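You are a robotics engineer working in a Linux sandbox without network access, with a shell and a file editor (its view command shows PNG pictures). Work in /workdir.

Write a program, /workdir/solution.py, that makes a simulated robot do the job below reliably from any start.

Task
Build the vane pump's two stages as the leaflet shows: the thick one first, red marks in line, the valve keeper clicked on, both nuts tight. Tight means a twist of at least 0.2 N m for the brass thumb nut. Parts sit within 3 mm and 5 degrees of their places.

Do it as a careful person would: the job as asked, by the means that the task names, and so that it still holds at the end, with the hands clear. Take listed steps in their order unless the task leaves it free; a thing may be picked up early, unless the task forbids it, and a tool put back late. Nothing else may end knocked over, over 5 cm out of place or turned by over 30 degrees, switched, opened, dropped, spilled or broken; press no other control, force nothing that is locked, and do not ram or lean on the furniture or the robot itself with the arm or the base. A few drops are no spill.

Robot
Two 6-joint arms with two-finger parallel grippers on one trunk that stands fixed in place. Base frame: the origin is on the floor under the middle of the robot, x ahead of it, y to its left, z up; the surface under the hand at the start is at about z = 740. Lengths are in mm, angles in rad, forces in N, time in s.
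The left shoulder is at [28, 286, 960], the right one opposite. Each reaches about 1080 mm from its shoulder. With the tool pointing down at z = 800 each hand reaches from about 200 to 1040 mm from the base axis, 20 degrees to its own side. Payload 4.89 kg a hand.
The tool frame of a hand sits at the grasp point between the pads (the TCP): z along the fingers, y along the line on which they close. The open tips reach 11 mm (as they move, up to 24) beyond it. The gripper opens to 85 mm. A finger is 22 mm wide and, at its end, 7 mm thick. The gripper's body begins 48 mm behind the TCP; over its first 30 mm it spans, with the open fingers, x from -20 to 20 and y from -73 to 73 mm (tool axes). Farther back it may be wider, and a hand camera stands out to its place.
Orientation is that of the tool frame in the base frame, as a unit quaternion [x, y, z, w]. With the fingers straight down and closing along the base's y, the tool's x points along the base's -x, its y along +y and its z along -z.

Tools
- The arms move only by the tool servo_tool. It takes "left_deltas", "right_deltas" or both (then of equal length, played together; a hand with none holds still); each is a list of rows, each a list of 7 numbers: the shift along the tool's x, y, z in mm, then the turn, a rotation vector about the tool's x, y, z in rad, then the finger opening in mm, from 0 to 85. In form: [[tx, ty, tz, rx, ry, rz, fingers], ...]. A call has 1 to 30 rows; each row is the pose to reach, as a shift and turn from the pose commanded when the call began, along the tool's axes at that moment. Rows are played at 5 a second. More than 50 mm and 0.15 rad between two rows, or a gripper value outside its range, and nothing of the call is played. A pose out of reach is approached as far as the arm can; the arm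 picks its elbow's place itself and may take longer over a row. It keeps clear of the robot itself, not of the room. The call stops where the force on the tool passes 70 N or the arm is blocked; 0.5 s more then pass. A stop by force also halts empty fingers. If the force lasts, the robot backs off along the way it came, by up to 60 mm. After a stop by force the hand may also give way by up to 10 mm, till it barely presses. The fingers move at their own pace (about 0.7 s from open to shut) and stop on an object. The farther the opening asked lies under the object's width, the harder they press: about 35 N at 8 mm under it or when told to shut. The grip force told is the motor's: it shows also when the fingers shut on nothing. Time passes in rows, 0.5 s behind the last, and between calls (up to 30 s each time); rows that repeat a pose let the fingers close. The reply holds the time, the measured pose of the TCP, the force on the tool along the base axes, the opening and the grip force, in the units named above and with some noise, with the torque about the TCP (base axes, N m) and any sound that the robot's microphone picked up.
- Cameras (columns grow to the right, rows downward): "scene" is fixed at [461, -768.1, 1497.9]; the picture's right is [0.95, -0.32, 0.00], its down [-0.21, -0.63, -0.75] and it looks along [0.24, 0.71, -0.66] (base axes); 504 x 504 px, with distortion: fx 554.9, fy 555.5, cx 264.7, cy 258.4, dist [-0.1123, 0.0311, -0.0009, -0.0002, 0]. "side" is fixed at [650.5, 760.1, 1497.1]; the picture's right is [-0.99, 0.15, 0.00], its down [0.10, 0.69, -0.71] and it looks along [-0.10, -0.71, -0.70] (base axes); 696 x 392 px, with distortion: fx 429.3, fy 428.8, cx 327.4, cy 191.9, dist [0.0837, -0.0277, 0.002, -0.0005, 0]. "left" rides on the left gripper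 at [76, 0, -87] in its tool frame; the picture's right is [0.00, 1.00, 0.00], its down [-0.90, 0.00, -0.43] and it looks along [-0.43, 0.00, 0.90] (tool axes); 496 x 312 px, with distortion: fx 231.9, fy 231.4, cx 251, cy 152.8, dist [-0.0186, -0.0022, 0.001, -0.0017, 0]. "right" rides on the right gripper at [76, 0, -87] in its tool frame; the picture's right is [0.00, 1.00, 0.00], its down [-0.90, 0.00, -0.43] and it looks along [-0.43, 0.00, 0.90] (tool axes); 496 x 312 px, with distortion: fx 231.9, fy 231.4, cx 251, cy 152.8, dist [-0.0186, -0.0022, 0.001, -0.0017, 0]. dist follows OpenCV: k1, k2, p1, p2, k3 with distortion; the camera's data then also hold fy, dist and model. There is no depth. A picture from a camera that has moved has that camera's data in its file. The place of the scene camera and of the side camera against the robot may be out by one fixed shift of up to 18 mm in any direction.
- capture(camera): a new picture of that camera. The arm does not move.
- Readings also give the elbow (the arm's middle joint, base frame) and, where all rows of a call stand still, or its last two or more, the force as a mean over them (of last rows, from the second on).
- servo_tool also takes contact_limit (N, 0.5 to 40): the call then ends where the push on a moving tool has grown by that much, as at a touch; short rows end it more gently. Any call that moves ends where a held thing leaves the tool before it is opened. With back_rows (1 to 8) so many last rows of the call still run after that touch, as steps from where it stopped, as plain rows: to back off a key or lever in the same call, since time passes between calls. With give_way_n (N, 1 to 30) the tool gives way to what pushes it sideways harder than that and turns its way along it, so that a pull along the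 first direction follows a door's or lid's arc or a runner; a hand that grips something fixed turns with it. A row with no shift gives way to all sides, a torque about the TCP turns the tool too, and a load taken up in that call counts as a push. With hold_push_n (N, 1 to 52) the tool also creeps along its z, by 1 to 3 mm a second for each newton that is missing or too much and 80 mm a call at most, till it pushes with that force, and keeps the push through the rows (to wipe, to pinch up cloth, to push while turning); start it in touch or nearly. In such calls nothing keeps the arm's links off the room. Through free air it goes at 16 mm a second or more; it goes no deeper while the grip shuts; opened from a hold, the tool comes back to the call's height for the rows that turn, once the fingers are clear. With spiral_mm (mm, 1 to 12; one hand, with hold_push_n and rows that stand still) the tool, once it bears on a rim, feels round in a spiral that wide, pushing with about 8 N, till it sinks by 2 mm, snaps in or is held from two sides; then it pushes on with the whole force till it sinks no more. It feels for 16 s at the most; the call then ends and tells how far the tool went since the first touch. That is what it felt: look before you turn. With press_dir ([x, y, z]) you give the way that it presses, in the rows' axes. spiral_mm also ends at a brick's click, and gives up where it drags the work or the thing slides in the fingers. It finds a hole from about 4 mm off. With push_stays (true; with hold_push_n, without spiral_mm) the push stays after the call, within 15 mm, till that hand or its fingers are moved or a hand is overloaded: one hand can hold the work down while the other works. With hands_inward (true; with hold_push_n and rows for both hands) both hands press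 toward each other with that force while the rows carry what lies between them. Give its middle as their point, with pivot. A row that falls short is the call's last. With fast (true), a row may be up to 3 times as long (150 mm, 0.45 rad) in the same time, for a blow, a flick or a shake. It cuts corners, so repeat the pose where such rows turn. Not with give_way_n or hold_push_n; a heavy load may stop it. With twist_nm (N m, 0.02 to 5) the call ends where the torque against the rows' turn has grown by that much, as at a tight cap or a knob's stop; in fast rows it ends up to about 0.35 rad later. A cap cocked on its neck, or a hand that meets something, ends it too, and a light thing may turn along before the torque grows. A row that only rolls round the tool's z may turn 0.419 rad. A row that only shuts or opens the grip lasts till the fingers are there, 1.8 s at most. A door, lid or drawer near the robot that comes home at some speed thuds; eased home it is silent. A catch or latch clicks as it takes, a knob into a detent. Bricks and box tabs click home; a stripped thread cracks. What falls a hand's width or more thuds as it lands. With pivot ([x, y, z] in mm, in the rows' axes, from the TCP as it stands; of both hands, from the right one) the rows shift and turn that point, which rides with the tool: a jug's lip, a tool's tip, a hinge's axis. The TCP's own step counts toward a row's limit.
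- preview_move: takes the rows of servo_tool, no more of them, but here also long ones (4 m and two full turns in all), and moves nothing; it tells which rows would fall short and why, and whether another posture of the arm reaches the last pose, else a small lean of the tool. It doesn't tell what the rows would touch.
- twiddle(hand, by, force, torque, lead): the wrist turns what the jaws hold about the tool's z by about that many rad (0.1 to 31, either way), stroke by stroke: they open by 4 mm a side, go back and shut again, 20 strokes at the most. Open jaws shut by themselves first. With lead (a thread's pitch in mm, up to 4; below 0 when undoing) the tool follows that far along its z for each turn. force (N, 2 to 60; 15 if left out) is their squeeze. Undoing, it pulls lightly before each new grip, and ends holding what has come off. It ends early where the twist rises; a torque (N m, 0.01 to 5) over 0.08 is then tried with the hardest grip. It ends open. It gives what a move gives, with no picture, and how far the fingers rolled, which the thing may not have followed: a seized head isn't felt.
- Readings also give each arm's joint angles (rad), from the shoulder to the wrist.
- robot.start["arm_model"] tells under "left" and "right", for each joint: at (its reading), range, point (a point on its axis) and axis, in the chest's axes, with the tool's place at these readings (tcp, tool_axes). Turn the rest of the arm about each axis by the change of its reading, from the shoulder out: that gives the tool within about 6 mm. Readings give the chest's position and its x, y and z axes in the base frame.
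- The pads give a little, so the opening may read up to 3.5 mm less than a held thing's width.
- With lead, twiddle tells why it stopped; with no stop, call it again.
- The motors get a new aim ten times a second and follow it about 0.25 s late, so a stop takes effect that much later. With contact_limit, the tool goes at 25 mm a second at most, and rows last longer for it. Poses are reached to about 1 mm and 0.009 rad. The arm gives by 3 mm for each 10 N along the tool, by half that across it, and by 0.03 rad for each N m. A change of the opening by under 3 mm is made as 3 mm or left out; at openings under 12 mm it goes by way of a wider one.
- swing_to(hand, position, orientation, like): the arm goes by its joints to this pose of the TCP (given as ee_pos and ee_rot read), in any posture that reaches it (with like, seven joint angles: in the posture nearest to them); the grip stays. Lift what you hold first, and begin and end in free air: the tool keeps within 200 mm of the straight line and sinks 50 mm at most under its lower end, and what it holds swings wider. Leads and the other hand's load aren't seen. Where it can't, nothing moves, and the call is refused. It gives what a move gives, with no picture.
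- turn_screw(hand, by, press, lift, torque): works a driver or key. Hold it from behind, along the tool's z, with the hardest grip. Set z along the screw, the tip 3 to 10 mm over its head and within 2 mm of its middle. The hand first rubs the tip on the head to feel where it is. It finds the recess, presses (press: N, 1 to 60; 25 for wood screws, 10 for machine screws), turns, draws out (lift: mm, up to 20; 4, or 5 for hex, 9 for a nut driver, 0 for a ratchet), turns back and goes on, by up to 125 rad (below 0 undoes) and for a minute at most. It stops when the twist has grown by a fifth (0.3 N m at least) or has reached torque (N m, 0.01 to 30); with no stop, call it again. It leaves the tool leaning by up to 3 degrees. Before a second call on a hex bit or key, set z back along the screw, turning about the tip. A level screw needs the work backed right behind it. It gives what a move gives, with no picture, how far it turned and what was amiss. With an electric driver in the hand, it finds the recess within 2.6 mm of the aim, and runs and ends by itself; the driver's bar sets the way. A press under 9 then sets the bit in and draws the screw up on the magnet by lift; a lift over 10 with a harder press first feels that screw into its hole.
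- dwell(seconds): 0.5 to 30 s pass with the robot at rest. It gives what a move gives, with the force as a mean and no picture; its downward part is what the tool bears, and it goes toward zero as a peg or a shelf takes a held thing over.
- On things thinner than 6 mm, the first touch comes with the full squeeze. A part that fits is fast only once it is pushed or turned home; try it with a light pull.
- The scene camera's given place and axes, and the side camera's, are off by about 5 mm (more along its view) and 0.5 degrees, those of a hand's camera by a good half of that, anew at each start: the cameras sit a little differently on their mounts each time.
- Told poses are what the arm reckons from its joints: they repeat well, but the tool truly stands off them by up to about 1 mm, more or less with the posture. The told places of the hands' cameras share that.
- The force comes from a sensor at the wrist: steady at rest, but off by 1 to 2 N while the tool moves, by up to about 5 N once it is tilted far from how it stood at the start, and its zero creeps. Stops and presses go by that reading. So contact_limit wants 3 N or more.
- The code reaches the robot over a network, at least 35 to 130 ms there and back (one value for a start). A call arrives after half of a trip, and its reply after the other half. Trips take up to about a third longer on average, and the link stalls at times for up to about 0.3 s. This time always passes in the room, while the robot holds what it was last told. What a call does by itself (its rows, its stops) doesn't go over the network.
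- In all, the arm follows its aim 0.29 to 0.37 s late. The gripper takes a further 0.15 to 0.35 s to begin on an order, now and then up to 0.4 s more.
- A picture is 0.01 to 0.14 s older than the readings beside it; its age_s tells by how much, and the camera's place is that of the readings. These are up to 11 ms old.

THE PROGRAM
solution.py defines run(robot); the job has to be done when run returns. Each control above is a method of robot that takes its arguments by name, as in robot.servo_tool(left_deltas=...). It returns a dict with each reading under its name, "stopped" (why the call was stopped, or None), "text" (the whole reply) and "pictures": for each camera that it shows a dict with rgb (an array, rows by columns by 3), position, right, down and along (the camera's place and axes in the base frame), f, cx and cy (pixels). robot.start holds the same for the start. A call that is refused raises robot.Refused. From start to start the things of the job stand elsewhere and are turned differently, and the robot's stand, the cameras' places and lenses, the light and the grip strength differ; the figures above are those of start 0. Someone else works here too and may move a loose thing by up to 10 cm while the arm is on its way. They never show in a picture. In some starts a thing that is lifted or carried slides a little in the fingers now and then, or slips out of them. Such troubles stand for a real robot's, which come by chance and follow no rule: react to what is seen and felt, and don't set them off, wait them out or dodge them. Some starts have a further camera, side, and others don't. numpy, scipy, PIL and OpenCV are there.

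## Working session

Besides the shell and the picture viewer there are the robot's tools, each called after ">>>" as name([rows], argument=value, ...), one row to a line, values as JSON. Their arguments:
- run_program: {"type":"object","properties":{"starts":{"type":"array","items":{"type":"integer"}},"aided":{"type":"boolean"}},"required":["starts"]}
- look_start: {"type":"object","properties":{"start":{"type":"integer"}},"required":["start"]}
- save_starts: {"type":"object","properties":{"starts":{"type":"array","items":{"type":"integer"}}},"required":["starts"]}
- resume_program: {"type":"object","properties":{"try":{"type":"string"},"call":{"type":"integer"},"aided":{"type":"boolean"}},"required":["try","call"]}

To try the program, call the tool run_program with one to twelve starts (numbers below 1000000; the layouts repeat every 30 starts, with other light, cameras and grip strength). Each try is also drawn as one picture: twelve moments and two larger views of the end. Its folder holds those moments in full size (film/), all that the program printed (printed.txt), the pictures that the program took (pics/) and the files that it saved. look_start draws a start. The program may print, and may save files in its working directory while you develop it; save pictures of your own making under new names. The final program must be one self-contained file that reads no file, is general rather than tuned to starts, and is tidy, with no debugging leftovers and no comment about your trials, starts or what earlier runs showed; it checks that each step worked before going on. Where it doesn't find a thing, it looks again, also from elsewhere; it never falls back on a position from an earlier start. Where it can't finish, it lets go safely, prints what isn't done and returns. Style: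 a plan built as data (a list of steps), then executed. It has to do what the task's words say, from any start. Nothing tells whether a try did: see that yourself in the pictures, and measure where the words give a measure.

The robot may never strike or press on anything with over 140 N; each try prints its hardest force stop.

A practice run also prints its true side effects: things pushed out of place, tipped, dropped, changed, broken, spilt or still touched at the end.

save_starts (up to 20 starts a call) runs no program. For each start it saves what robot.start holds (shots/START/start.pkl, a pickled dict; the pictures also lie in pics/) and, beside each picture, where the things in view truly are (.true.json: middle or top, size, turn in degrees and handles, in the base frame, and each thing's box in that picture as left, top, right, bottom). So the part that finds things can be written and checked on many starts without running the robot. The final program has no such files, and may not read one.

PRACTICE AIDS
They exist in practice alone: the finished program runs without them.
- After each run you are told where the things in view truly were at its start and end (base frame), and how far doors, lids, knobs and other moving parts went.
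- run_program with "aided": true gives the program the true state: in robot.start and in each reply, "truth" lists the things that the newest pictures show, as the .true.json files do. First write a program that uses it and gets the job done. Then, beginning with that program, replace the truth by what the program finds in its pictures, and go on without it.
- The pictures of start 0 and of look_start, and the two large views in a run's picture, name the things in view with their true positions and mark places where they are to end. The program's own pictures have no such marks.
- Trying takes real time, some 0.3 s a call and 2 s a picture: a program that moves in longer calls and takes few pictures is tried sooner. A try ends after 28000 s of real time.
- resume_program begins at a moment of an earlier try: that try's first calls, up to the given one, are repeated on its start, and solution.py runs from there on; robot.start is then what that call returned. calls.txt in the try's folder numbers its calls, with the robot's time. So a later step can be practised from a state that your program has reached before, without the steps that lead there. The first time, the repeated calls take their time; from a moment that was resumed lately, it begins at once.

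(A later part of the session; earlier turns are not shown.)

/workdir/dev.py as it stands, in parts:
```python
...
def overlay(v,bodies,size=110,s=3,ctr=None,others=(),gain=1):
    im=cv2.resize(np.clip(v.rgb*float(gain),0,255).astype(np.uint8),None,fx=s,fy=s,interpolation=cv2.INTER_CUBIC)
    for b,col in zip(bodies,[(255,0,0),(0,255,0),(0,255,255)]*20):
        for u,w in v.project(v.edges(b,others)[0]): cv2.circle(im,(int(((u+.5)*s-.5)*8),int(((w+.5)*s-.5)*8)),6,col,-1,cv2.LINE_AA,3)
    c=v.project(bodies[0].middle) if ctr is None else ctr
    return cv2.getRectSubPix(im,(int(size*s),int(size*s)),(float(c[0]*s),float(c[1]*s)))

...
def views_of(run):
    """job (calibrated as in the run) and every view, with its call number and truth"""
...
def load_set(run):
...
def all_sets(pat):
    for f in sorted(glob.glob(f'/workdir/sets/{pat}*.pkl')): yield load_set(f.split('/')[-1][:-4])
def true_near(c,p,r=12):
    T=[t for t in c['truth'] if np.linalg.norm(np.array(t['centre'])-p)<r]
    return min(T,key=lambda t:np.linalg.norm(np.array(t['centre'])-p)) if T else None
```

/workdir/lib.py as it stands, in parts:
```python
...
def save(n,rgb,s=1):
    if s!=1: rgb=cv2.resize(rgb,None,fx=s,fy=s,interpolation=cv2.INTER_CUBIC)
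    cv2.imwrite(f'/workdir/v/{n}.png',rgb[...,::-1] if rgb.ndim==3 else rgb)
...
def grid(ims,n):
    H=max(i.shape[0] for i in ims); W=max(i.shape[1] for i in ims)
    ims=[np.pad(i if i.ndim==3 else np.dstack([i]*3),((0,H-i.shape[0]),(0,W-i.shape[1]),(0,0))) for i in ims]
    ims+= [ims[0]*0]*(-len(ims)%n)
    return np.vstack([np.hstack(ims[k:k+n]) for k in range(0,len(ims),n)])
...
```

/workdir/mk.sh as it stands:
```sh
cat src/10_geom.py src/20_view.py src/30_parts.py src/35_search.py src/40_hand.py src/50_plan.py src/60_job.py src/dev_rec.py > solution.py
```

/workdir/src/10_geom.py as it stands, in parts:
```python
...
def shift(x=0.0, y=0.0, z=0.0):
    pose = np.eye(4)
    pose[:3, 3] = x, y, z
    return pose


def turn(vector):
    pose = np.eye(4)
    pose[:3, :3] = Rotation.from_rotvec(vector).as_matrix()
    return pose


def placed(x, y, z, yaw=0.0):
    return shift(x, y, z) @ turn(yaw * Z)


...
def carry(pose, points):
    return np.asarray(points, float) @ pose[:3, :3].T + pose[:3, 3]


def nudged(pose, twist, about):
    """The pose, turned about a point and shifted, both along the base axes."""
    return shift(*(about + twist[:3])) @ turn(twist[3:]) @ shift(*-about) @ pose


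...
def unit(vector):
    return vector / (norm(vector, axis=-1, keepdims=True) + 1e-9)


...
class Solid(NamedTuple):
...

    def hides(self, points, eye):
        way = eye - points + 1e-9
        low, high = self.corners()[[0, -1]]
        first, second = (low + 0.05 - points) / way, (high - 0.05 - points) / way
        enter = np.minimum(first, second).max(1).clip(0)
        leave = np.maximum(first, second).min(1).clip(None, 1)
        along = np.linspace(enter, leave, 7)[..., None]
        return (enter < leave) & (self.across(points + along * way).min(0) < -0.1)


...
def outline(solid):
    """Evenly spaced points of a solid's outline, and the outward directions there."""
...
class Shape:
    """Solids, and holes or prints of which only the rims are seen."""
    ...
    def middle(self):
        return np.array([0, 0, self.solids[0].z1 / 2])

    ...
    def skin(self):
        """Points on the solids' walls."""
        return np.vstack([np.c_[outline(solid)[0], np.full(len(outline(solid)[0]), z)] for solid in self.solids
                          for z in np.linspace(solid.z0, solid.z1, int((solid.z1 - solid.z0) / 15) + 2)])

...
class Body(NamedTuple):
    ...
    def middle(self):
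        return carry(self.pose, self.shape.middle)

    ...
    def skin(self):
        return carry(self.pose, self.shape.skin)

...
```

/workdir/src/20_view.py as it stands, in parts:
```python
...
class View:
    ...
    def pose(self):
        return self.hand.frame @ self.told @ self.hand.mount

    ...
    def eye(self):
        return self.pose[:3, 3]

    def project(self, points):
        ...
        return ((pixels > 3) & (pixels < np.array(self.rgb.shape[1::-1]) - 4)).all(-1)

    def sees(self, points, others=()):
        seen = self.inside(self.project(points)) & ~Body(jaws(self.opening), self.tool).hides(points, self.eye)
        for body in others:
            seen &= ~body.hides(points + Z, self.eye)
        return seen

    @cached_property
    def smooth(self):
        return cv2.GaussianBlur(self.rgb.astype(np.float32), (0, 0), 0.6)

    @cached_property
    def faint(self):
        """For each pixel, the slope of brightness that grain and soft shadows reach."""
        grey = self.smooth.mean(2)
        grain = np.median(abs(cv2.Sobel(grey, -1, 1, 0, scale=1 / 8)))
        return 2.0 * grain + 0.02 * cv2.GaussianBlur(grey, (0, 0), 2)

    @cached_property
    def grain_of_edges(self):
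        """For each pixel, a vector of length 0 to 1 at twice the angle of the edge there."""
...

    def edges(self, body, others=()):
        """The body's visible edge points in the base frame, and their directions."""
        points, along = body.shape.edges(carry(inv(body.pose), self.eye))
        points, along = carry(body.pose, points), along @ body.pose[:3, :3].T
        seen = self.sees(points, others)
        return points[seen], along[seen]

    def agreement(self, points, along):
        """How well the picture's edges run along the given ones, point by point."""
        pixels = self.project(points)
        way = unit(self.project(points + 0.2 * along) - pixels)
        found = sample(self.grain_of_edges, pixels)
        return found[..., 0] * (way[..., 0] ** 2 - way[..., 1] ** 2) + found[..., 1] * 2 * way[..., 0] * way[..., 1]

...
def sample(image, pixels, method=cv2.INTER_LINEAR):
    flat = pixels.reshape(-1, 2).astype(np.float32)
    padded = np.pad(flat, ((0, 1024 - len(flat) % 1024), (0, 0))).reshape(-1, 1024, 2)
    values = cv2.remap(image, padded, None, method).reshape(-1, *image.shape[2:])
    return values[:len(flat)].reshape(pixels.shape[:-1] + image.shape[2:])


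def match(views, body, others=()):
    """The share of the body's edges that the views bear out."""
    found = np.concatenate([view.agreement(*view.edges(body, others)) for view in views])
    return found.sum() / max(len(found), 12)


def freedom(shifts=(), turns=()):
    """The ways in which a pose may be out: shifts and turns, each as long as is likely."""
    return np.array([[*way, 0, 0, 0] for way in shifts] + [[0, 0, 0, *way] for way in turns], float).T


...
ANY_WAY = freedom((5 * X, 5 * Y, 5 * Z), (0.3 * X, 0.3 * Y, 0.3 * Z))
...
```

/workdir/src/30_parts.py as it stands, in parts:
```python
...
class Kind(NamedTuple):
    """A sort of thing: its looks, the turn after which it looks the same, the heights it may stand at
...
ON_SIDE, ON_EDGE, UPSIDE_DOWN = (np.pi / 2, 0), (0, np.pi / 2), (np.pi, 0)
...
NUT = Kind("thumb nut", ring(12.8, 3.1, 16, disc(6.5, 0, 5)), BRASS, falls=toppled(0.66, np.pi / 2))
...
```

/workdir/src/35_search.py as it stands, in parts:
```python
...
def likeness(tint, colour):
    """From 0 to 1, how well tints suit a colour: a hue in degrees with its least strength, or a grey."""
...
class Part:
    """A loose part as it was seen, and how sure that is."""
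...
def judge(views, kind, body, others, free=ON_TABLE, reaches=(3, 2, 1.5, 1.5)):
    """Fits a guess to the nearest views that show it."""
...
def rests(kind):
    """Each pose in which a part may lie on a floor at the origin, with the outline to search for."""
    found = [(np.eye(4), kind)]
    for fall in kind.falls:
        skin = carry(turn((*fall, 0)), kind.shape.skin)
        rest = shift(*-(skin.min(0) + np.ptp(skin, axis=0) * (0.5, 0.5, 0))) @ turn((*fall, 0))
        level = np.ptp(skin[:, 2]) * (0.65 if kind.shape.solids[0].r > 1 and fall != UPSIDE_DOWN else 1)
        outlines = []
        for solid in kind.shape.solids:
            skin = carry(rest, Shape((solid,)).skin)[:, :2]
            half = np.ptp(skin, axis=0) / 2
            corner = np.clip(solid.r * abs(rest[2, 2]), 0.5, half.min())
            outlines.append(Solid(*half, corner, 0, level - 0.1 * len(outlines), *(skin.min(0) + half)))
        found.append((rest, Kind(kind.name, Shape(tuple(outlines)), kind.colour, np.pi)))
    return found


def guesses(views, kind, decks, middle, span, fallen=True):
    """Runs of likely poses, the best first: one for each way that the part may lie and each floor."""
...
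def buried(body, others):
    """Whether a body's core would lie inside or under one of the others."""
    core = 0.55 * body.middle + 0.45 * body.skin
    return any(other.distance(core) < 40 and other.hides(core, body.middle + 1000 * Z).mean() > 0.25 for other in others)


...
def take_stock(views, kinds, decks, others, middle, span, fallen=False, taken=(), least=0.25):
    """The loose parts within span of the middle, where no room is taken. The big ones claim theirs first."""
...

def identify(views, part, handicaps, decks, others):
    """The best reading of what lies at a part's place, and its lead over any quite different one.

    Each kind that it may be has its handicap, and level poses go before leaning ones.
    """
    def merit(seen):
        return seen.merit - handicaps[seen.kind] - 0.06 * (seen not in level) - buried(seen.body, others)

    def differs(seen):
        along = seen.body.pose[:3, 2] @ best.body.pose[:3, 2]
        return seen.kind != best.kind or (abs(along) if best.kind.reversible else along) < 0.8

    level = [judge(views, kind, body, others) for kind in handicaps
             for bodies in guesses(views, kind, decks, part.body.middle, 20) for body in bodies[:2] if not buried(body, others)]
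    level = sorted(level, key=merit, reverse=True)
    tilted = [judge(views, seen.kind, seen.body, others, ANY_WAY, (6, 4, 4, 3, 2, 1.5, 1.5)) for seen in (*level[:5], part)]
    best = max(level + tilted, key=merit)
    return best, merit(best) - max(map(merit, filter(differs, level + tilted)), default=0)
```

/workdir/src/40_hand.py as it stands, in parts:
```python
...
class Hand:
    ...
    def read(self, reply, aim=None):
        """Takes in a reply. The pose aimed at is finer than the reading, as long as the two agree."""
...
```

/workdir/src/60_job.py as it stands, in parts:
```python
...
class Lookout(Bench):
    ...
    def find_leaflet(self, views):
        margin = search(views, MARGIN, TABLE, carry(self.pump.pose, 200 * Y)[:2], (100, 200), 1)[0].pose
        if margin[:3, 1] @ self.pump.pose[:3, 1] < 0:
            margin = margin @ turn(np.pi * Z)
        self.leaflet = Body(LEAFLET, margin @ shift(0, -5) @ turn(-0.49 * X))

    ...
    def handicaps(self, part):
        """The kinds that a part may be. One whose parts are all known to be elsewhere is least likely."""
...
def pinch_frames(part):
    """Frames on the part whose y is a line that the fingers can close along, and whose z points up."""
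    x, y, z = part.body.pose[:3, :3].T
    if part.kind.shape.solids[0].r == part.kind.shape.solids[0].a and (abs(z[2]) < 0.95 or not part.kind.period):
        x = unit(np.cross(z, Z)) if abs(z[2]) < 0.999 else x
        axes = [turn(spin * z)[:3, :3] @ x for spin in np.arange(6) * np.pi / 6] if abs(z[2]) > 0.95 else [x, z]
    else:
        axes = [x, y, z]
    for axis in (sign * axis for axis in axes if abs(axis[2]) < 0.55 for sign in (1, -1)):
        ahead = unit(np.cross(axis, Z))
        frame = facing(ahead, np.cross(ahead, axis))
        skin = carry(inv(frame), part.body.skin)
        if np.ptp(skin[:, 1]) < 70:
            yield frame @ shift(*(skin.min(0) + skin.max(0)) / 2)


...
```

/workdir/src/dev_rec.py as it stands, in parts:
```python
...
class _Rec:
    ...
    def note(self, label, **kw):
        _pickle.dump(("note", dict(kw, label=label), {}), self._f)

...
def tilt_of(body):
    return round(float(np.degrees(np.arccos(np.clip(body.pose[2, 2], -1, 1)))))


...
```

View /workdir/v/film.png

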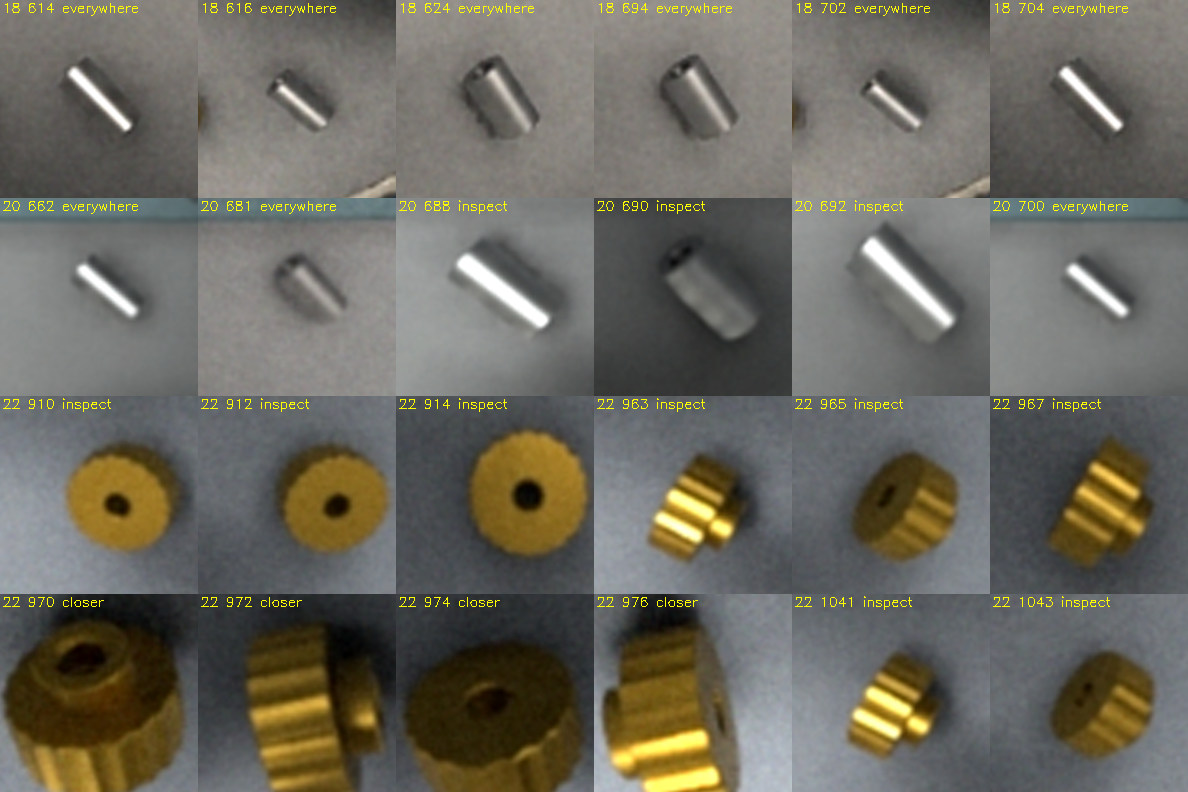

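```bash
cd /workdir && cat > mkset.py <<'E'
# collects the inspect / seek views of runs with their truth into sets/RUN.pkl
import sys, glob, os, pickle, numpy as np, solution as S
from dev import *
os.makedirs('sets',exist_ok=True)
for d in sorted(glob.glob(f'runs/{sys.argv[1]}_start*')):
    run=d.split('/')[1]
    job,V=views_of(run); cases=[]; cur=None
    for v in V:
        if v.note and v.note['label']!='closer':
            cur=dict(v.note,views=[],run=run,n=v.n) if v.note['label'] in('inspect','everywhere','placed') else None
            if cur: cases.append(cur)
        if cur: cur['views'].append(v)
    first=[v for v in V if v.n<min(c['n'] for c in cases)]
    keep=[]; seen={}
    for c in cases:
        c['views']=c['views'][:{'inspect':7,'placed':2}.get(c['label'],99)]
        c['truth']=list({(t['name'],tuple(t['centre'])):t for v in c['views'] for t in v.truth}.values())
        key=(c['label'],c['name'],tuple(np.round((c['pose'][:3,3] if 'pose' in c else c['n']*np.ones(3))/12)))
        seen[key]=seen.get(key,0)+1
        if seen[key]<=2: keep.append(c)
    job.find_leaflet(first[5:])
    hold=[p.body.pose for p in S.take_stock(first,[S.VANE_BLOCK],[],job.fixtures,job.pump.pose[:2,3]+(10,-50),(320,540))[:1]]
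    def pack(v): return dict(side=v.hand.side,rgb=cv2.imencode('.png',v.rgb)[1],told=v.told,opening=v.opening,focal=v.focal,centre=v.centre,dist=v.dist,n=v.n,truth=v.truth)
    for c in keep: c['views']=[pack(v) for v in c['views']]
    pickle.dump(dict(cases=keep,first=[pack(v) for v in first],pump=job.pump.pose,leaflet=job.leaflet.pose,block=hold,hands={h.side:(h.mount,h.frame) for h in job.hands}),open(f'sets/{run}.pkl','wb'))
    print(run,len(keep),len(first))
E
time python mkset.py 021; grep -h "^inspect" runs/021_start*/log.txt | grep -v " 0 \[" | cut -c1-130 | sort | awk '{k=$2" "$3; if(c[k]++<9) print}'
```

```text
021_start15 19 25
021_start17 51 30
021_start18 44 25
021_start20 49 25
021_start21 38 30
021_start22 47 25
inspect exhaust valve 0.37 111 [766.5, 229.6, 747.9] lead 0.16 TRUE [0.5, -0.6, -0.9] yaw 171 tilt 111
inspect exhaust valve 0.41 111 [657.7, 2.7, 775.7] lead 0.2 TRUE [0.3, -0.7, -0.7] yaw 170 tilt 111
inspect exhaust valve 0.43 111 [642.8, 7.3, 747.9] lead 0.25 TRUE [0.2, -1.3, -0.9] yaw 41 tilt 111
inspect exhaust valve 0.47 111 [421.2, 172.7, 747.9] lead 0.24 TRUE [-0.2, -0.7, -0.9] yaw 173 tilt 111
inspect exhaust valve 0.49 111 [520.7, 87.0, 747.8] lead 0.25 TRUE [-1.7, 1.0, -0.8] yaw 43 tilt 111
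inspect exhaust valve 0.5 111 [669.3, 20.9, 747.9] lead 0.23 TRUE [0.7, -0.9, -0.9] yaw -139 tilt 111
inspect exhaust valve 0.51 111 [370.3, 239.5, 747.7] lead 0.2 TRUE [-0.3, -0.5, -0.7] yaw 171 tilt 111
inspect exhaust valve 0.7 180 [695.7, -24.3, 773.5] lead 0.38 TRUE [-1.7, 1.3, -0.5] yaw 53 tilt 180
inspect inlet strainer 0.42 82 [600.6, -368.5, 750.1] lead 0.25 
inspect inlet strainer 0.43 82 [661.9, -180.0, 750.2] lead 0.26 
inspect inlet strainer 0.49 82 [546.5, -173.8, 750.6] lead 0.29 TRUE [0.5, -1.2, -0.6] yaw 179 tilt 83
inspect inlet strainer 0.5 82 [552.9, -147.7, 750.1] lead 0.29 
inspect inlet strainer 0.55 82 [631.2, -139.7, 750.0] lead 0.33 
inspect inlet strainer 0.55 82 [631.2, -139.7, 750.0] lead 0.35 
inspect inlet strainer 0.55 82 [631.4, -139.7, 750.0] lead 0.34 
inspect short vane 0.49 90 [466.5, 78.0, 742.6] lead 0.26 TRUE [-1.5, -0.0, -0.6] yaw -178 tilt 90
inspect short vane 0.49 90 [824.5, -244.8, 746.1] lead 0.08 TRUE [0.5, 0.8, -0.1] yaw 90 tilt 90
inspect short vane 0.51 90 [490.1, -148.5, 746.3] lead 0.07 TRUE [-0.1, -0.5, -0.3] yaw -168 tilt 90
inspect short vane 0.52 90 [550.4, -20.9, 770.8] lead 0.31 TRUE [0.6, -1.1, -0.8] yaw 0 tilt 90
inspect short vane 0.55 2 [656.7, -80.9, 754.7] lead 0.06 TRUE [1.3, -0.1, 1.3] yaw -26 tilt 90
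inspect short vane 0.55 90 [552.7, -101.7, 742.7] lead 0.22 TRUE [0.3, -0.3, -0.7] yaw -1 tilt 90
inspect short vane 0.56 90 [610.4, -67.5, 742.6] lead 0.35 TRUE [-1.4, 0.5, -0.6] yaw -178 tilt 90
inspect short vane 0.56 90 [803.1, -77.8, 756.9] closer 3 0.25 TRUE [-0.1, 0.8, -0.9] yaw -153 tilt 90
inspect short vane 0.57 90 [658.7, -80.3, 756.8] closer 4 0.11 TRUE [-0.7, -0.7, -0.8] yaw -25 tilt 90
inspect spacer sleeve 0.2 90 [667.2, -42.6, 771.4] lead 0.0 TRUE [36.8, -225.4, -25.4] yaw -42 tilt 90
inspect spacer sleeve 0.2 90 [732.9, -196.6, 747.1] lead 0.12 
inspect spacer sleeve 0.24 90 [705.1, 72.4, 747.1] lead 0.15 
inspect spacer sleeve 0.26 88 [596.5, -31.7, 746.7] lead 0.07 TRUE [-1.5, 0.7, -0.7] yaw -180 tilt 90
inspect spacer sleeve 0.29 91 [521.6, -61.2, 747.0] lead 0.14 TRUE [-1.6, 1.2, -1.0] yaw -179 tilt 90
inspect spacer sleeve 0.3 90 [444.3, -89.1, 747.0] lead 0.19 TRUE [-0.3, -0.9, -1.0] yaw 0 tilt 90
inspect spacer sleeve 0.32 90 [792.6, -55.4, 747.2] lead 0.2 TRUE [-3.6, -1.6, -1.2] yaw 0 tilt 90
inspect spacer sleeve 0.35 90 [456.7, 0.3, 747.0] lead 0.28 TRUE [-0.7, -0.3, -1.0] yaw 0 tilt 90
inspect spacer sleeve 0.36 90 [520.9, -61.1, 747.4] closer 4 0.32 TRUE [-0.9, 1.1, -1.4] yaw 180 tilt 90
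inspect thin rotor 0.27 90 [562.9, 250.7, 758.1] lead 0.12 TRUE [1.1, -0.7, -0.1] yaw -179 tilt 90
inspect thin rotor 0.48 90 [562.4, 250.7, 759.0] closer 4 0.4 TRUE [1.6, -0.7, -1.0] yaw 90 tilt 90
inspect thumb nut 0.2 38 [518.9, -406.0, 750.6] closer 4 0.01 
inspect thumb nut 0.2 38 [522.6, -408.1, 750.1] closer 4 0.02 
inspect thumb nut 0.3 90 [918.4, -178.5, 753.1] closer 3 0.05 
inspect thumb nut 0.31 89 [918.3, -179.3, 753.4] closer 3 0.0 
inspect thumb nut 0.39 90 [659.1, -309.0, 752.8] lead 0.08 
inspect thumb nut 0.39 90 [699.9, -330.9, 753.0] lead 0.02 
inspect thumb nut 0.44 90 [749.5, 198.8, 752.5] lead 0.09 
inspect thumb nut 0.46 90 [749.0, 198.8, 753.4] closer 4 0.21 
inspect thumb nut 0.47 90 [658.8, -309.0, 753.1] closer 4 0.23 
real	0m45.596s
user	0m44.717s
sys	0m1.075s
```

```bash
cd /workdir && cat > t33.py <<'E'
import sys, numpy as np, solution as S, cv2
from dev import *
D=load_set('021_start22'); job=D['job']
c=[c for c in D['cases'] if c['label']=='inspect' and c['name']=='thumb nut' and c['n']>950][0]
V=c['views']; print(c['n'],len(V),c['pose'][:3,3])
ims=[]
for vs in (V[:3],V):
  for bodies in S.guesses(vs,S.NUT,[],c['pose'][:3,3],20):
    print([(round(float(S.judge(vs,S.NUT,b,job.fixtures).merit),2),b.middle.round().tolist(),b.pose[:3,2].round(1).tolist()) for b in bodies[:3]])
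best=[]
for yaw in np.arange(0,6.28,.2):
    b=S.Body(S.NUT.shape,S.placed(520,-408,752.8,yaw)@S.turn(np.pi/2*S.X)@S.shift(0,0,-10))
    best.append(S.judge(V[:3],S.NUT,b,job.fixtures,reaches=(6,4,3,2,1.5,1.5)))
p=max(best,key=lambda p:p.merit); print(p.merit,p.body.middle,p.body.pose[:3,2], S.match(V[:3],p.body),S.match(V[3:],p.body))
for v in V: ims.append(overlay(v,[p.body],70 if len(ims)<3 else 100,3 if len(ims)<3 else 2.1,gain=1.3)); ims.append(np.clip(cv2.resize(cv2.getRectSubPix(S.likeness(v.tint,S.BRASS).astype(np.float32),(100,100),tuple(map(float,v.project(p.body.middle)))),(210,210))*255,0,255).astype(np.uint8))
save('film',grid(ims[::2]+ims[1::2],7))
E
python t33.py
```

```text
963 7 [ 515.52848241 -415.05664159  752.61208662]
[(0.26, [520.0, -407.0, 748.0], [0.0, 0.0, 1.0]), (0.0, [511.0, -434.0, 748.0], [0.0, 0.0, 1.0])]
[(0.25, [519.0, -405.0, 750.0], [0.5, -0.4, 0.8])]
[(0.23, [523.0, -408.0, 750.0], [-0.5, 0.4, 0.8])]
[(0.25, [517.0, -404.0, 753.0], [0.8, -0.6, 0.0])]
[(0.17, [524.0, -409.0, 753.0], [-0.9, 0.5, 0.0])]
[(0.18, [520.0, -407.0, 748.0], [0.0, -0.0, -1.0]), (0.0, [517.0, -432.0, 748.0], [0.0, -0.0, -1.0])]
[(0.16, [520.0, -407.0, 748.0], [0.0, 0.0, 1.0])]
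[(0.19, [519.0, -406.0, 750.0], [0.5, -0.4, 0.8])]
[(0.19, [522.0, -408.0, 750.0], [-0.5, 0.4, 0.8])]
[(0.11, [517.0, -404.0, 753.0], [0.7, -0.7, 0.0])]
[(0.11, [528.0, -413.0, 753.0], [-0.8, 0.6, 0.0])]
[(0.13, [520.0, -407.0, 748.0], [0.0, -0.0, -1.0])]
0.4415225110086301 [ 522.35809942 -404.26214554  752.78542702] [-5.26578989e-01 -8.50126207e-01  2.22044605e-16] 0.4415225110086302 0.40050613359922066
```

View /workdir/v/film.png

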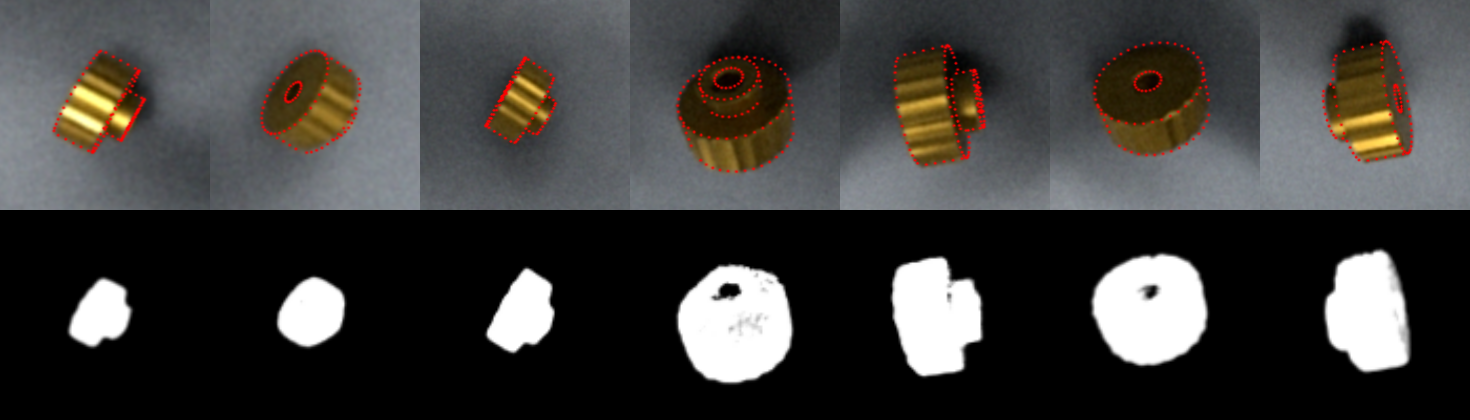

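```bash
cd /workdir && python - <<'E'
import re
p='src/10_geom.py'; s=open(p).read()
s=s.replace('''    def hides(self, points, eye):
        return np.any([solid.hides(points, eye) for solid in self.solids], axis=0)
''','''    def stripes(self, eye):
        """Points on the round walls that face an eye, and the way that the shading runs there."""
        points = np.vstack([np.c_[rim, np.full(len(rim), z)][(unit(eye[:2] - rim) * outward).sum(1) > 0.5]
                            for solid, rim, outward, walled in self.rims if walled
                            for z in np.linspace(solid.z0, solid.z1, int((solid.z1 - solid.z0) / 5) + 2)[1:-1]])
        return points, np.tile(Z, (len(points), 1))

    def hides(self, points, eye):
        return np.any([solid.hides(points, eye) for solid in self.solids], axis=0)
''')
s=s.replace('''    @cached_property
    def radius(self):''','''    @cached_property
    def round(self):
        return self.solids[0].r == self.solids[0].a

    @cached_property
    def radius(self):''')
open(p,'w').write(s)
p='src/20_view.py'; s=open(p).read()
s=s.replace('''    def edges(self, body, others=()):
        """The body's visible edge points in the base frame, and their directions."""
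        points, along = body.shape.edges(carry(inv(body.pose), self.eye))
''','''    def edges(self, body, others=(), lines=Shape.edges):
        """The body's visible edge points in the base frame, and their directions."""
        points, along = lines(body.shape, carry(inv(body.pose), self.eye))
''')
s=s.replace('''    """The share of the body's edges that the views bear out."""
    found = np.concatenate([view.agreement(*view.edges(body, others)) for view in views])
    return found.sum() / max(len(found), 12)
''','''    """The share of the body's edges that the views bear out. On a round body that lies, the shading counts too."""
    found, shares = [], []
    for lines in (Shape.edges, Shape.stripes)[:1 + (body.shape.round and abs(body.pose[2, 2]) < 0.5)]:
        found += [point for view in views for point in view.agreement(*view.edges(body, others, lines))]
        shares.append(sum(found) / max(len(found), 12))
    return max(shares)
''')
open(p,'w').write(s)
p='src/35_search.py'; s=open(p).read()
s=s.replace('''        level = np.ptp(skin[:, 2]) * (0.65 if kind.shape.solids[0].r > 1 and fall != UPSIDE_DOWN else 1)
''','''        level = np.ptp(skin[:, 2]) * (0.65 if kind.shape.round and fall != UPSIDE_DOWN else 1)
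''')
s=s.replace('''        found.append((rest, Kind(kind.name, Shape(tuple(outlines)), kind.colour, np.pi)))
''','''        narrow = np.where(abs(rest[:2, 2]) > 0.5, 1, 0.4)
        stripes = [outlines[0]._replace(a=outlines[0].a * narrow[0], b=outlines[0].b * narrow[1], r=0.5)]
        looks = Shape(tuple(outlines), tuple(stripes * bool(kind.shape.round and abs(rest[2, 2]) < 0.5)))
        found.append((rest, Kind(kind.name, looks, kind.colour, np.pi)))
''')
open(p,'w').write(s)
p='src/60_job.py'; s=open(p).read()
s=s.replace("if part.kind.shape.solids[0].r == part.kind.shape.solids[0].a and (","if part.kind.shape.round and (")
open(p,'w').write(s)
E
sh mk.sh; cat > t26.py <<'E'
# close-up readings of the inspect cases of sets
import sys, numpy as np, solution as S, time
from dev import *
for D in all_sets(sys.argv[1]):
    job=D['job']
    for c in D['cases']:
        if c['label']!='inspect' or not any(w in c['name'] for w in sys.argv[2].split(',')): continue
        part=S.Part(c['kind'],S.Body(c['kind'].shape,c['pose']),0.3); out=[]
        t0=time.time()
        for V in (c['views'][:3],c['views'])[:1+(len(c['views'])>3)]:
            seen,lead=S.identify(V,part,job.handicaps(part),job.decks,job.fixtures)
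            out.append(f"{seen.kind.name[-8:]} {seen.merit:.2f} t{S.tilt_of(seen.body)} lead {lead:.2f}")
        t=true_near(c,seen.body.middle)
        if S.tilt_of(seen.body)<5 and seen.merit>0.5 and (not t or t['tilt']==0) and len(out)==1: continue
        print(c['run'][-2:],c['n'],c['name'][-8:],seen.body.middle.round(),' | '.join(out),(t['name'][-8:],t['tilt'],np.round(t['centre']-seen.body.middle).tolist()) if t else '-')
E
(python t26.py 021 sleeve,rotor > o1.txt &  python t26.py 021 nut,strainer,keeper > o2.txt; wait); cat o1.txt o2.txt
```

```text
17 720 r sleeve [790. -58. 747.] r sleeve 0.43 t90 lead 0.31 ('r sleeve', 90, [-1.0, 1.0, -1.0])
17 809 r sleeve [596. -32. 747.] r sleeve 0.32 t90 lead 0.19 | r sleeve 0.35 t90 lead 0.29 ('r sleeve', 90, [-1.0, 1.0, -1.0])
17 840 r sleeve [521. -61. 747.] r sleeve 0.26 t90 lead 0.17 | r sleeve 0.37 t90 lead 0.32 ('r sleeve', 90, [-1.0, 1.0, -1.0])
18 108 in rotor [729. 155. 749.] in rotor 0.76 t0 lead 0.16 ('in rotor', 180, [-0.0, -1.0, -0.0])
18 639 r sleeve [457.   0. 747.] r sleeve 0.36 t90 lead 0.29 ('r sleeve', 90, [-1.0, -0.0, -1.0])
18 755 r sleeve [604. 281. 753.] r sleeve 0.30 t0 lead 0.21 ('ck rotor', 0, [-0.0, -1.0, -0.0])
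18 764 r sleeve [604. 281. 753.] r sleeve 0.33 t0 lead 0.25 ('ck rotor', 0, [-0.0, -1.0, -0.0])
18 810 r sleeve [665. -42. 771.] r sleeve 0.19 t90 lead 0.03 -
18 859 r sleeve [619. 120. 763.] r sleeve 0.10 t0 lead 0.02 -
20 688 r sleeve [698.  79. 747.] r sleeve 0.32 t90 lead 0.23 -
20 758 r sleeve [606. 367. 753.] r sleeve 0.27 t0 lead 0.18 | r sleeve 0.21 t0 lead 0.15 -
21 689 r sleeve [ 738. -195.  747.] r sleeve 0.37 t90 lead 0.29 | r sleeve 0.41 t90 lead 0.35 -
22 138 in rotor [562. 251. 759.] in rotor 0.36 t90 lead 0.12 | in rotor 0.33 t90 lead 0.20 ('in rotor', 90, [2.0, -1.0, -1.0])
22 740 r sleeve [444. -89. 747.] r sleeve 0.33 t90 lead 0.22 ('r sleeve', 90, [-0.0, -1.0, -1.0])
22 762 r sleeve [ 520. -310.  753.] r sleeve 0.59 t0 lead 0.55 ('r sleeve', 180, [0.0, -0.0, 0.0])
22 818 r sleeve [560. -19. 781.] r sleeve 0.55 t0 lead 0.23 ('r sleeve', 180, [1.0, -1.0, -0.0])
17 568 e keeper [652. -33. 748.] e keeper 0.63 t0 lead 0.11 | e keeper 0.52 t90 lead 0.01 ('e keeper', 90, [-1.0, 1.0, -1.0])
17 974 humb nut [752. -96. 761.] humb nut 0.61 t38 lead 0.22 -
17 1040 humb nut [ 918. -179.  753.] humb nut 0.28 t90 lead 0.06 | humb nut 0.30 t90 lead 0.09 -
17 1060 humb nut [ 922. -177.  750.] humb nut 0.25 t90 lead 0.04 | humb nut 0.28 t38 lead 0.02 -
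17 1126 humb nut [ 668. -344.  749.] humb nut 0.60 t180 lead 0.02 | humb nut 0.59 t180 lead 0.13 -
17 1157 humb nut [ 700. -331.  753.] humb nut 0.39 t90 lead 0.01 | humb nut 0.50 t90 lead 0.17 -
17 1270 strainer [ 662. -180.  750.] strainer 0.43 t82 lead 0.24 -
17 1290 strainer [ 553. -148.  750.] strainer 0.50 t82 lead 0.28 -
18 452 e keeper [ 725. -375.  746.] e keeper 0.65 t0 lead 0.12 | e keeper 0.58 t0 lead 0.02 ('e keeper', 0, [1.0, -1.0, 0.0])
20 530 e keeper [ 732. -130.  748.] e keeper 0.60 t0 lead 0.11 | e keeper 0.45 t90 lead 0.08 -
20 875 humb nut [ 562. -141.  749.] humb nut 0.60 t180 lead 0.03 | humb nut 0.59 t180 lead 0.15 -
20 906 humb nut [ 659. -309.  753.] humb nut 0.40 t90 lead 0.06 | humb nut 0.47 t90 lead 0.22 -
20 1143 strainer [ 631. -140.  750.] strainer 0.55 t82 lead 0.33 -
20 1160 strainer [ 631. -140.  750.] strainer 0.55 t82 lead 0.35 -
20 1197 strainer [ 601. -369.  750.] strainer 0.42 t82 lead 0.25 -
21 466 e keeper [ 744. -143.  746.] e keeper 0.74 t0 lead 0.15 | e keeper 0.61 t0 lead 0.04 -
21 538 e keeper [732. -80. 756.] e keeper 0.59 t0 lead 0.06 | e keeper 0.46 t0 lead 0.07 -
21 885 humb nut [897.  67. 753.] humb nut 0.50 t90 lead 0.09 | humb nut 0.49 t90 lead 0.22 -
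21 919 humb nut [749. 199. 753.] humb nut 0.44 t90 lead 0.09 | humb nut 0.46 t90 lead 0.21 -
22 493 e keeper [ 358. -110.  745.] e keeper 0.69 t0 lead 0.15 | e keeper 0.57 t0 lead 0.04 ('e keeper', 0, [1.0, -1.0, 1.0])
22 557 e keeper [506. -20. 746.] e keeper 0.67 t0 lead 0.12 | e keeper 0.63 t0 lead 0.09 ('e keeper', 0, [0.0, -0.0, 0.0])
22 611 e keeper [507. -19. 746.] e keeper 0.66 t0 lead 0.12 | e keeper 0.61 t0 lead 0.09 ('e keeper', 0, [1.0, -1.0, 0.0])
22 963 humb nut [ 522. -404.  753.] humb nut 0.44 t90 lead 0.16 | humb nut 0.44 t90 lead 0.20 -
22 1041 humb nut [ 522. -404.  753.] humb nut 0.43 t90 lead 0.15 | humb nut 0.45 t90 lead 0.23 -
22 1116 strainer [ 547. -174.  751.] strainer 0.49 t82 lead 0.29 ('strainer', 83, [0.0, -1.0, -1.0])
```

```bash
cd /workdir && cat > t34.py <<'E'
# t34.py SET:n ... : fits of inspect cases
import sys, numpy as np, solution as S, cv2
from dev import *
ims=[]
for a in sys.argv[1:]:
    run,n=a.split(':'); D=load_set(run); job=D['job']
    c=[c for c in D['cases'] if c['n']==int(n)][0]; V=c['views']
    part=S.Part(c['kind'],S.Body(c['kind'].shape,c['pose']),0.3)
    seen,lead=S.identify(V,part,job.handicaps(part),job.decks,job.fixtures)
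    row=[]
    for v in V:
        size=int(seen.kind.shape.radius*2.2+seen.kind.shape.height*.8+8)*232/np.linalg.norm(v.eye-seen.body.middle)
        im=overlay(v,[seen.body],size,170/size,gain=np.clip(120/np.median(v.rgb),1,2.5)); cv2.putText(im,f"{a[-7:]} {S.match([v],seen.body):.2f}",(2,12),0,.45,(255,255,0),1); row.append(im)
    ims+=row+[row[0]*0]*(7-len(row))
save('film',grid(ims,7))
E
python t34.py 021_start20:688 021_start17:840 021_start17:1060 021_start17:568 021_start20:530 021_start21:538
```

```text
(no output)
```

View /workdir/v/film.png

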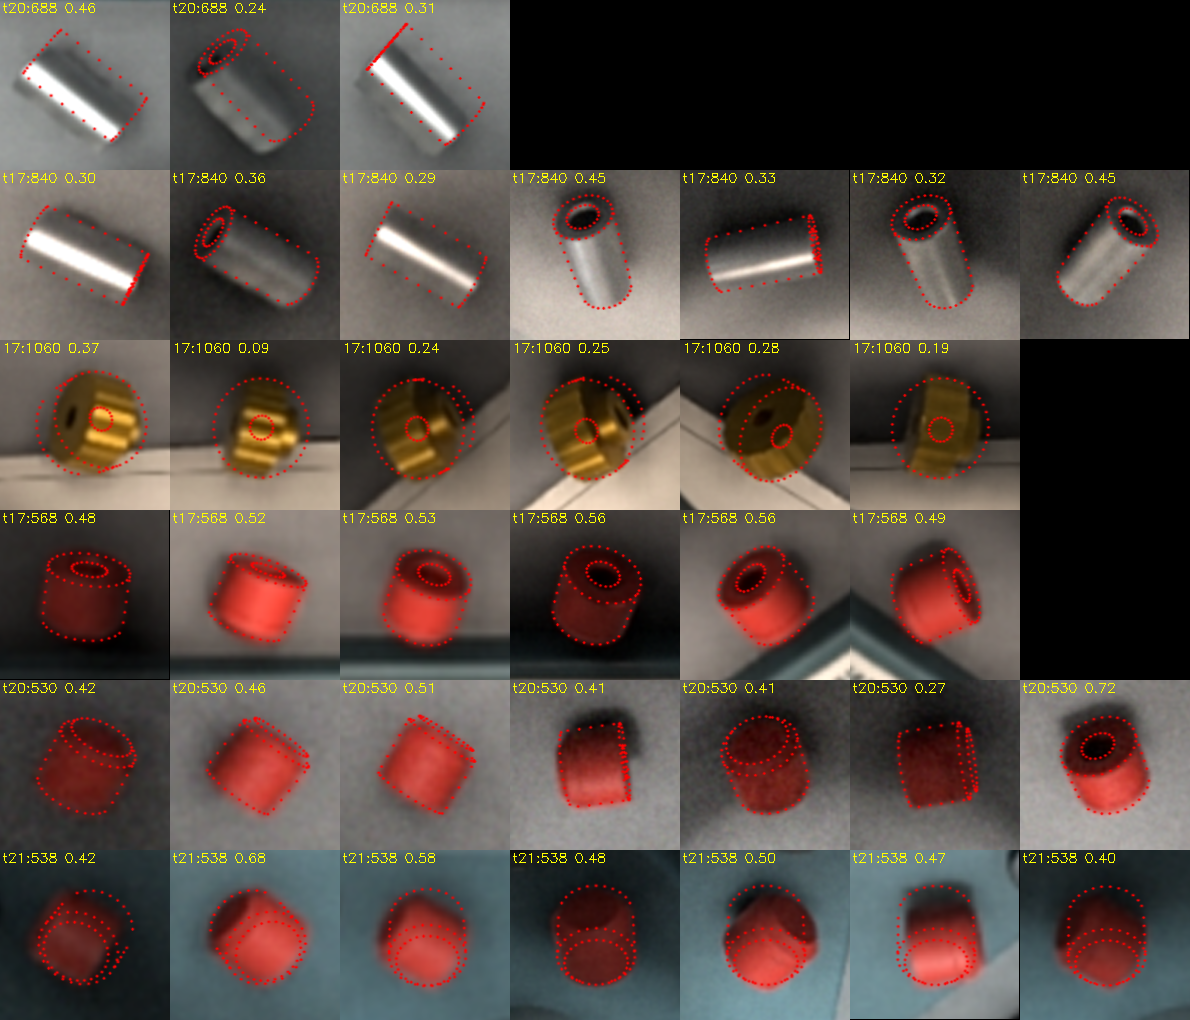

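```bash
cd /workdir && python - <<'E'
p='src/35_search.py'; s=open(p).read()
old=s[s.index("    level = [judge(views, kind, body, others) for kind in handicaps"):]
new='''    def fits(kind, body, twists):
        bodies = (Body(body.shape, nudged(body.pose, twist, body.middle)) for twist in twists)
        return [judge(views, kind, body, others, reaches=(5, 3, 2, 1.5, 1.5)) for body in bodies if not buried(body, others)]

    spins = np.outer(np.arange(6) * np.pi / 6, (0, 0, 0, 0, 0, 1))
    level = [seen for kind in handicaps for bodies in guesses(views, kind, decks, part.body.middle, 20) for body in bodies[:2]
             for seen in fits(kind, body, spins[:6 if abs(body.pose[2, 2]) < 0.9 else 1])]
    for seen in sorted(level, key=merit, reverse=True)[:4]:
        level += fits(seen.kind, seen.body, freedom((5 * X, -5 * X, 5 * Y, -5 * Y)).T)
    level = sorted(level, key=merit, reverse=True)
    tilted = [judge(views, seen.kind, seen.body, others, ANY_WAY, (6, 4, 4, 3, 2, 1.5, 1.5)) for seen in (*level[:5], part)]
    best = max(level + tilted, key=merit)
    return best, merit(best) - max(map(merit, filter(differs, level + tilted)), default=0)
'''
s=s.replace(old,new)
open(p,'w').write(s)
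E
sh mk.sh; time python t34.py 021_start20:688 021_start17:840 021_start17:1060 021_start17:568 021_start20:530 021_start21:538
```

```text
real	0m28.438s
user	0m28.342s
sys	0m0.280s
```

View /workdir/v/film.png

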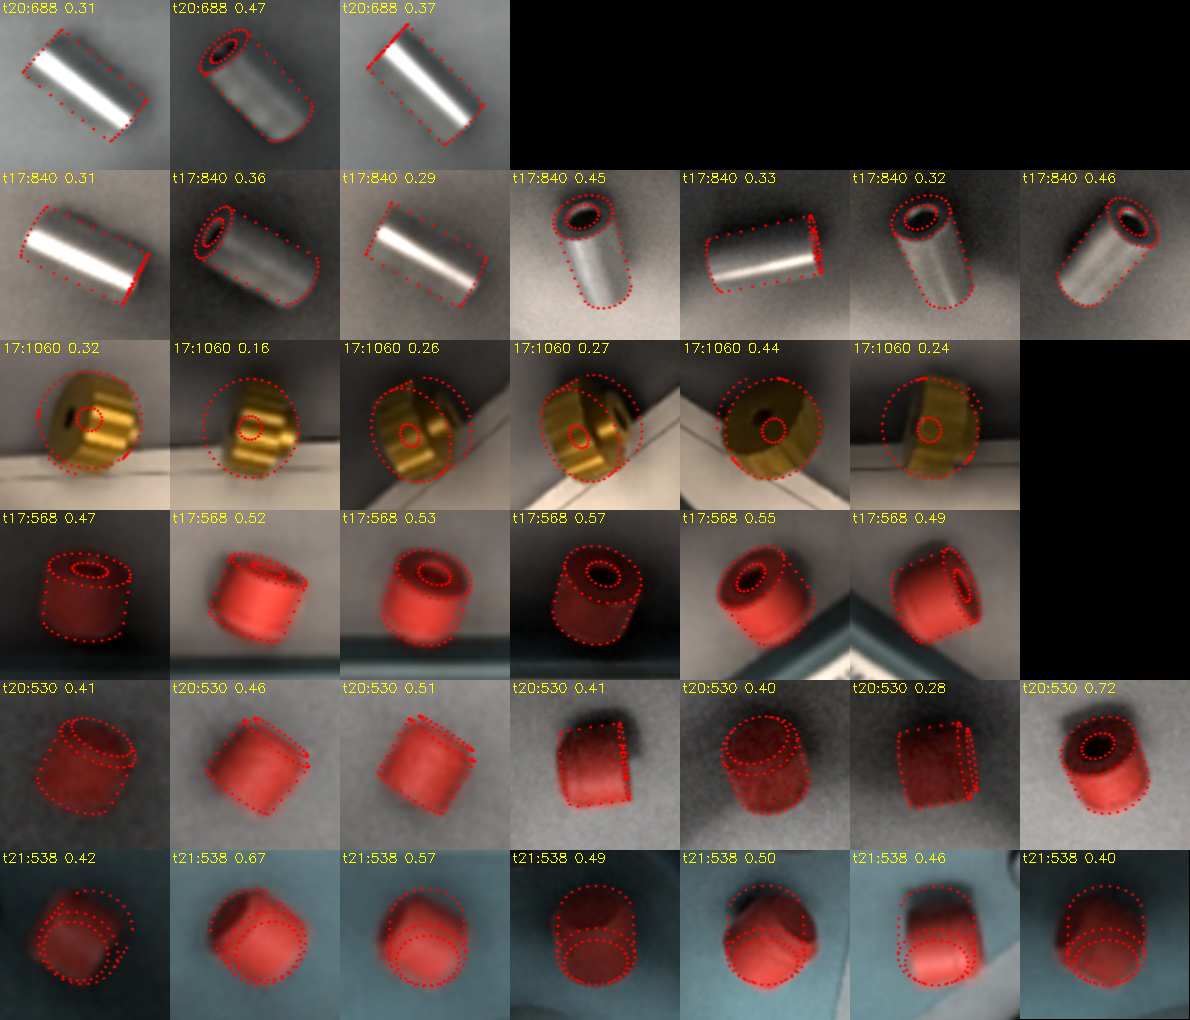

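```bash
cd /workdir && python - <<'E'
p='src/35_search.py'; s=open(p).read()
s=s.replace('''def identify(views''','''def cover(view, kind, body):
    """How well a body's silhouette and the patch of its colour there cover each other, from 0 to 1."""
    middle, mask = view.project(body.middle), np.zeros((128, 128), np.uint8)
    zoom = 44 / max(abs(view.project(body.skin) - middle).max(), 1)
    for solid in body.shape.solids:
        pixels = (view.project(carry(body.pose, np.vstack([np.c_[outline(solid)[0], np.full(len(outline(solid)[0]), z)] for z in (solid.z0, solid.z1)]))) - middle) * zoom + 64
        cv2.fillConvexPoly(mask, cv2.convexHull(pixels.round().astype(np.int32)), 1)
    pixels = (np.dstack(np.mgrid[:128, :128][::-1]) - 64) / zoom + middle
    patch, sight = likeness(sample(view.tint, pixels), kind.colour), sample(view.open_sight, pixels)
    return (np.minimum(patch, mask) * sight).sum() / ((np.maximum(patch, mask) * sight).sum() + 1)


def identify(views''')
s=s.replace("    best = max(level + tilted, key=merit)\n","    best = max(level + tilted, key=merit)\n    identify.all = level + tilted\n")
open(p,'w').write(s)
E
sh mk.sh; cat > t35.py <<'E'
import sys, numpy as np, solution as S, cv2
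from dev import *
for a in sys.argv[1:]:
    run,n=a.split(':'); D=load_set(run); job=D['job']
    c=[c for c in D['cases'] if c['n']==int(n)][0]
    part=S.Part(c['kind'],S.Body(c['kind'].shape,c['pose']),0.3)
    for V in (c['views'][:3],c['views'])[:1+(len(c['views'])>3)]:
        seen,lead=S.identify(V,part,job.handicaps(part),job.decks,job.fixtures)
        shown=[]
        for p in sorted(S.identify.all,key=lambda p:-p.merit):
            if all(p.kind!=q.kind or p.body.pose[:3,2]@q.body.pose[:3,2]<0.9 for q in shown): shown.append(p)
        print(a[-7:],len(V),' '.join(f"t{S.tilt_of(p.body)}:{p.merit:.2f}/{S.match(V,p.body,job.fixtures):.2f}/{np.mean([S.cover(v,p.kind,p.body) for v in V]):.2f}" for p in shown[:6]))
E
python t35.py 021_start17:1060 021_start17:1040 021_start17:1126 021_start17:568 021_start20:530 021_start21:538 021_start18:452 021_start22:557 021_start20:906
```

```text
17:1060 3 t90:0.37/0.37/0.90 t82:0.29/0.29/0.80 t180:0.22/0.22/0.59 t38:0.22/0.22/0.76 t38:0.21/0.21/0.69 t0:0.20/0.20/0.76
17:1060 6 t38:0.32/0.28/0.79 t85:0.32/0.29/0.82 t36:0.28/0.24/0.78 t0:0.22/0.20/0.75 t38:0.20/0.19/0.78 t38:0.20/0.19/0.67
17:1040 3 t91:0.37/0.37/0.90 t83:0.30/0.30/0.80 t0:0.21/0.21/0.76 t38:0.20/0.20/0.78 t38:0.19/0.19/0.70 t38:0.19/0.19/0.80
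17:1040 6 t90:0.49/0.41/0.90 t37:0.33/0.31/0.79 t85:0.32/0.29/0.83 t38:0.28/0.26/0.78 t5:0.23/0.20/0.78 t38:0.22/0.21/0.78
17:1126 3 t1:0.64/0.64/0.92 t180:0.60/0.60/0.91 t38:0.47/0.47/0.69 t38:0.41/0.41/0.74 t38:0.28/0.28/0.83 t38:0.27/0.27/0.81
17:1126 7 t179:0.60/0.60/0.92 t2:0.51/0.56/0.92 t33:0.18/0.26/0.65 t38:0.12/0.20/0.74 t38:0.12/0.16/0.68 t38:0.12/0.18/0.73
t17:568 3 t0:0.63/0.63/0.81 t90:0.52/0.52/0.87 t180:0.49/0.49/0.84 t90:0.44/0.44/0.84 t90:0.42/0.42/0.78 t90:0.41/0.41/0.80
t17:568 6 t9:0.56/0.57/0.83 t89:0.53/0.53/0.90 t180:0.41/0.43/0.83 t90:0.35/0.32/0.78 t90:0.34/0.36/0.76 t90:0.30/0.30/0.82
t20:530 3 t10:0.64/0.64/0.85 t180:0.49/0.49/0.84 t90:0.47/0.47/0.86 t90:0.45/0.45/0.84 t90:0.45/0.45/0.89 t90:0.44/0.44/0.82
t20:530 7 t93:0.46/0.47/0.90 t4:0.40/0.49/0.84 t83:0.39/0.41/0.86 t178:0.31/0.37/0.84 t90:0.26/0.33/0.80 t90:0.25/0.33/0.80
t21:538 3 t16:0.65/0.65/0.87 t90:0.53/0.53/0.89 t180:0.50/0.50/0.81 t90:0.46/0.46/0.88 t90:0.40/0.40/0.82 t90:0.38/0.38/0.83
t21:538 7 t4:0.50/0.54/0.82 t94:0.46/0.48/0.90 t90:0.40/0.44/0.88 t180:0.39/0.43/0.82 t90:0.36/0.36/0.80 t90:0.35/0.36/0.80
t18:452 3 t6:0.68/0.68/0.91 t180:0.53/0.53/0.92 t90:0.38/0.38/0.84 t90:0.38/0.38/0.83 t90:0.37/0.37/0.85 t90:0.31/0.31/0.82
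t18:452 7 t2:0.59/0.62/0.91 t180:0.56/0.55/0.91 t87:0.37/0.35/0.85 t90:0.37/0.35/0.86 t91:0.33/0.32/0.86 t90:0.31/0.33/0.85
t22:557 3 t4:0.68/0.68/0.89 t178:0.56/0.56/0.88 t90:0.35/0.35/0.81 t90:0.34/0.34/0.81 t90:0.33/0.33/0.82 t90:0.33/0.33/0.80
t22:557 6 t3:0.65/0.65/0.89 t178:0.55/0.55/0.89 t90:0.37/0.35/0.81 t90:0.32/0.31/0.83 t90:0.28/0.29/0.81 t90:0.27/0.29/0.84
t20:906 3 t90:0.40/0.40/0.92 t90:0.34/0.34/0.78 t0:0.25/0.25/0.74 t38:0.24/0.24/0.74 t38:0.24/0.24/0.76 t38:0.23/0.23/0.74
t20:906 7 t90:0.47/0.43/0.91 t89:0.29/0.31/0.81 t40:0.24/0.23/0.72 t34:0.21/0.21/0.74 t38:0.17/0.19/0.74 t38:0.16/0.18/0.74
```

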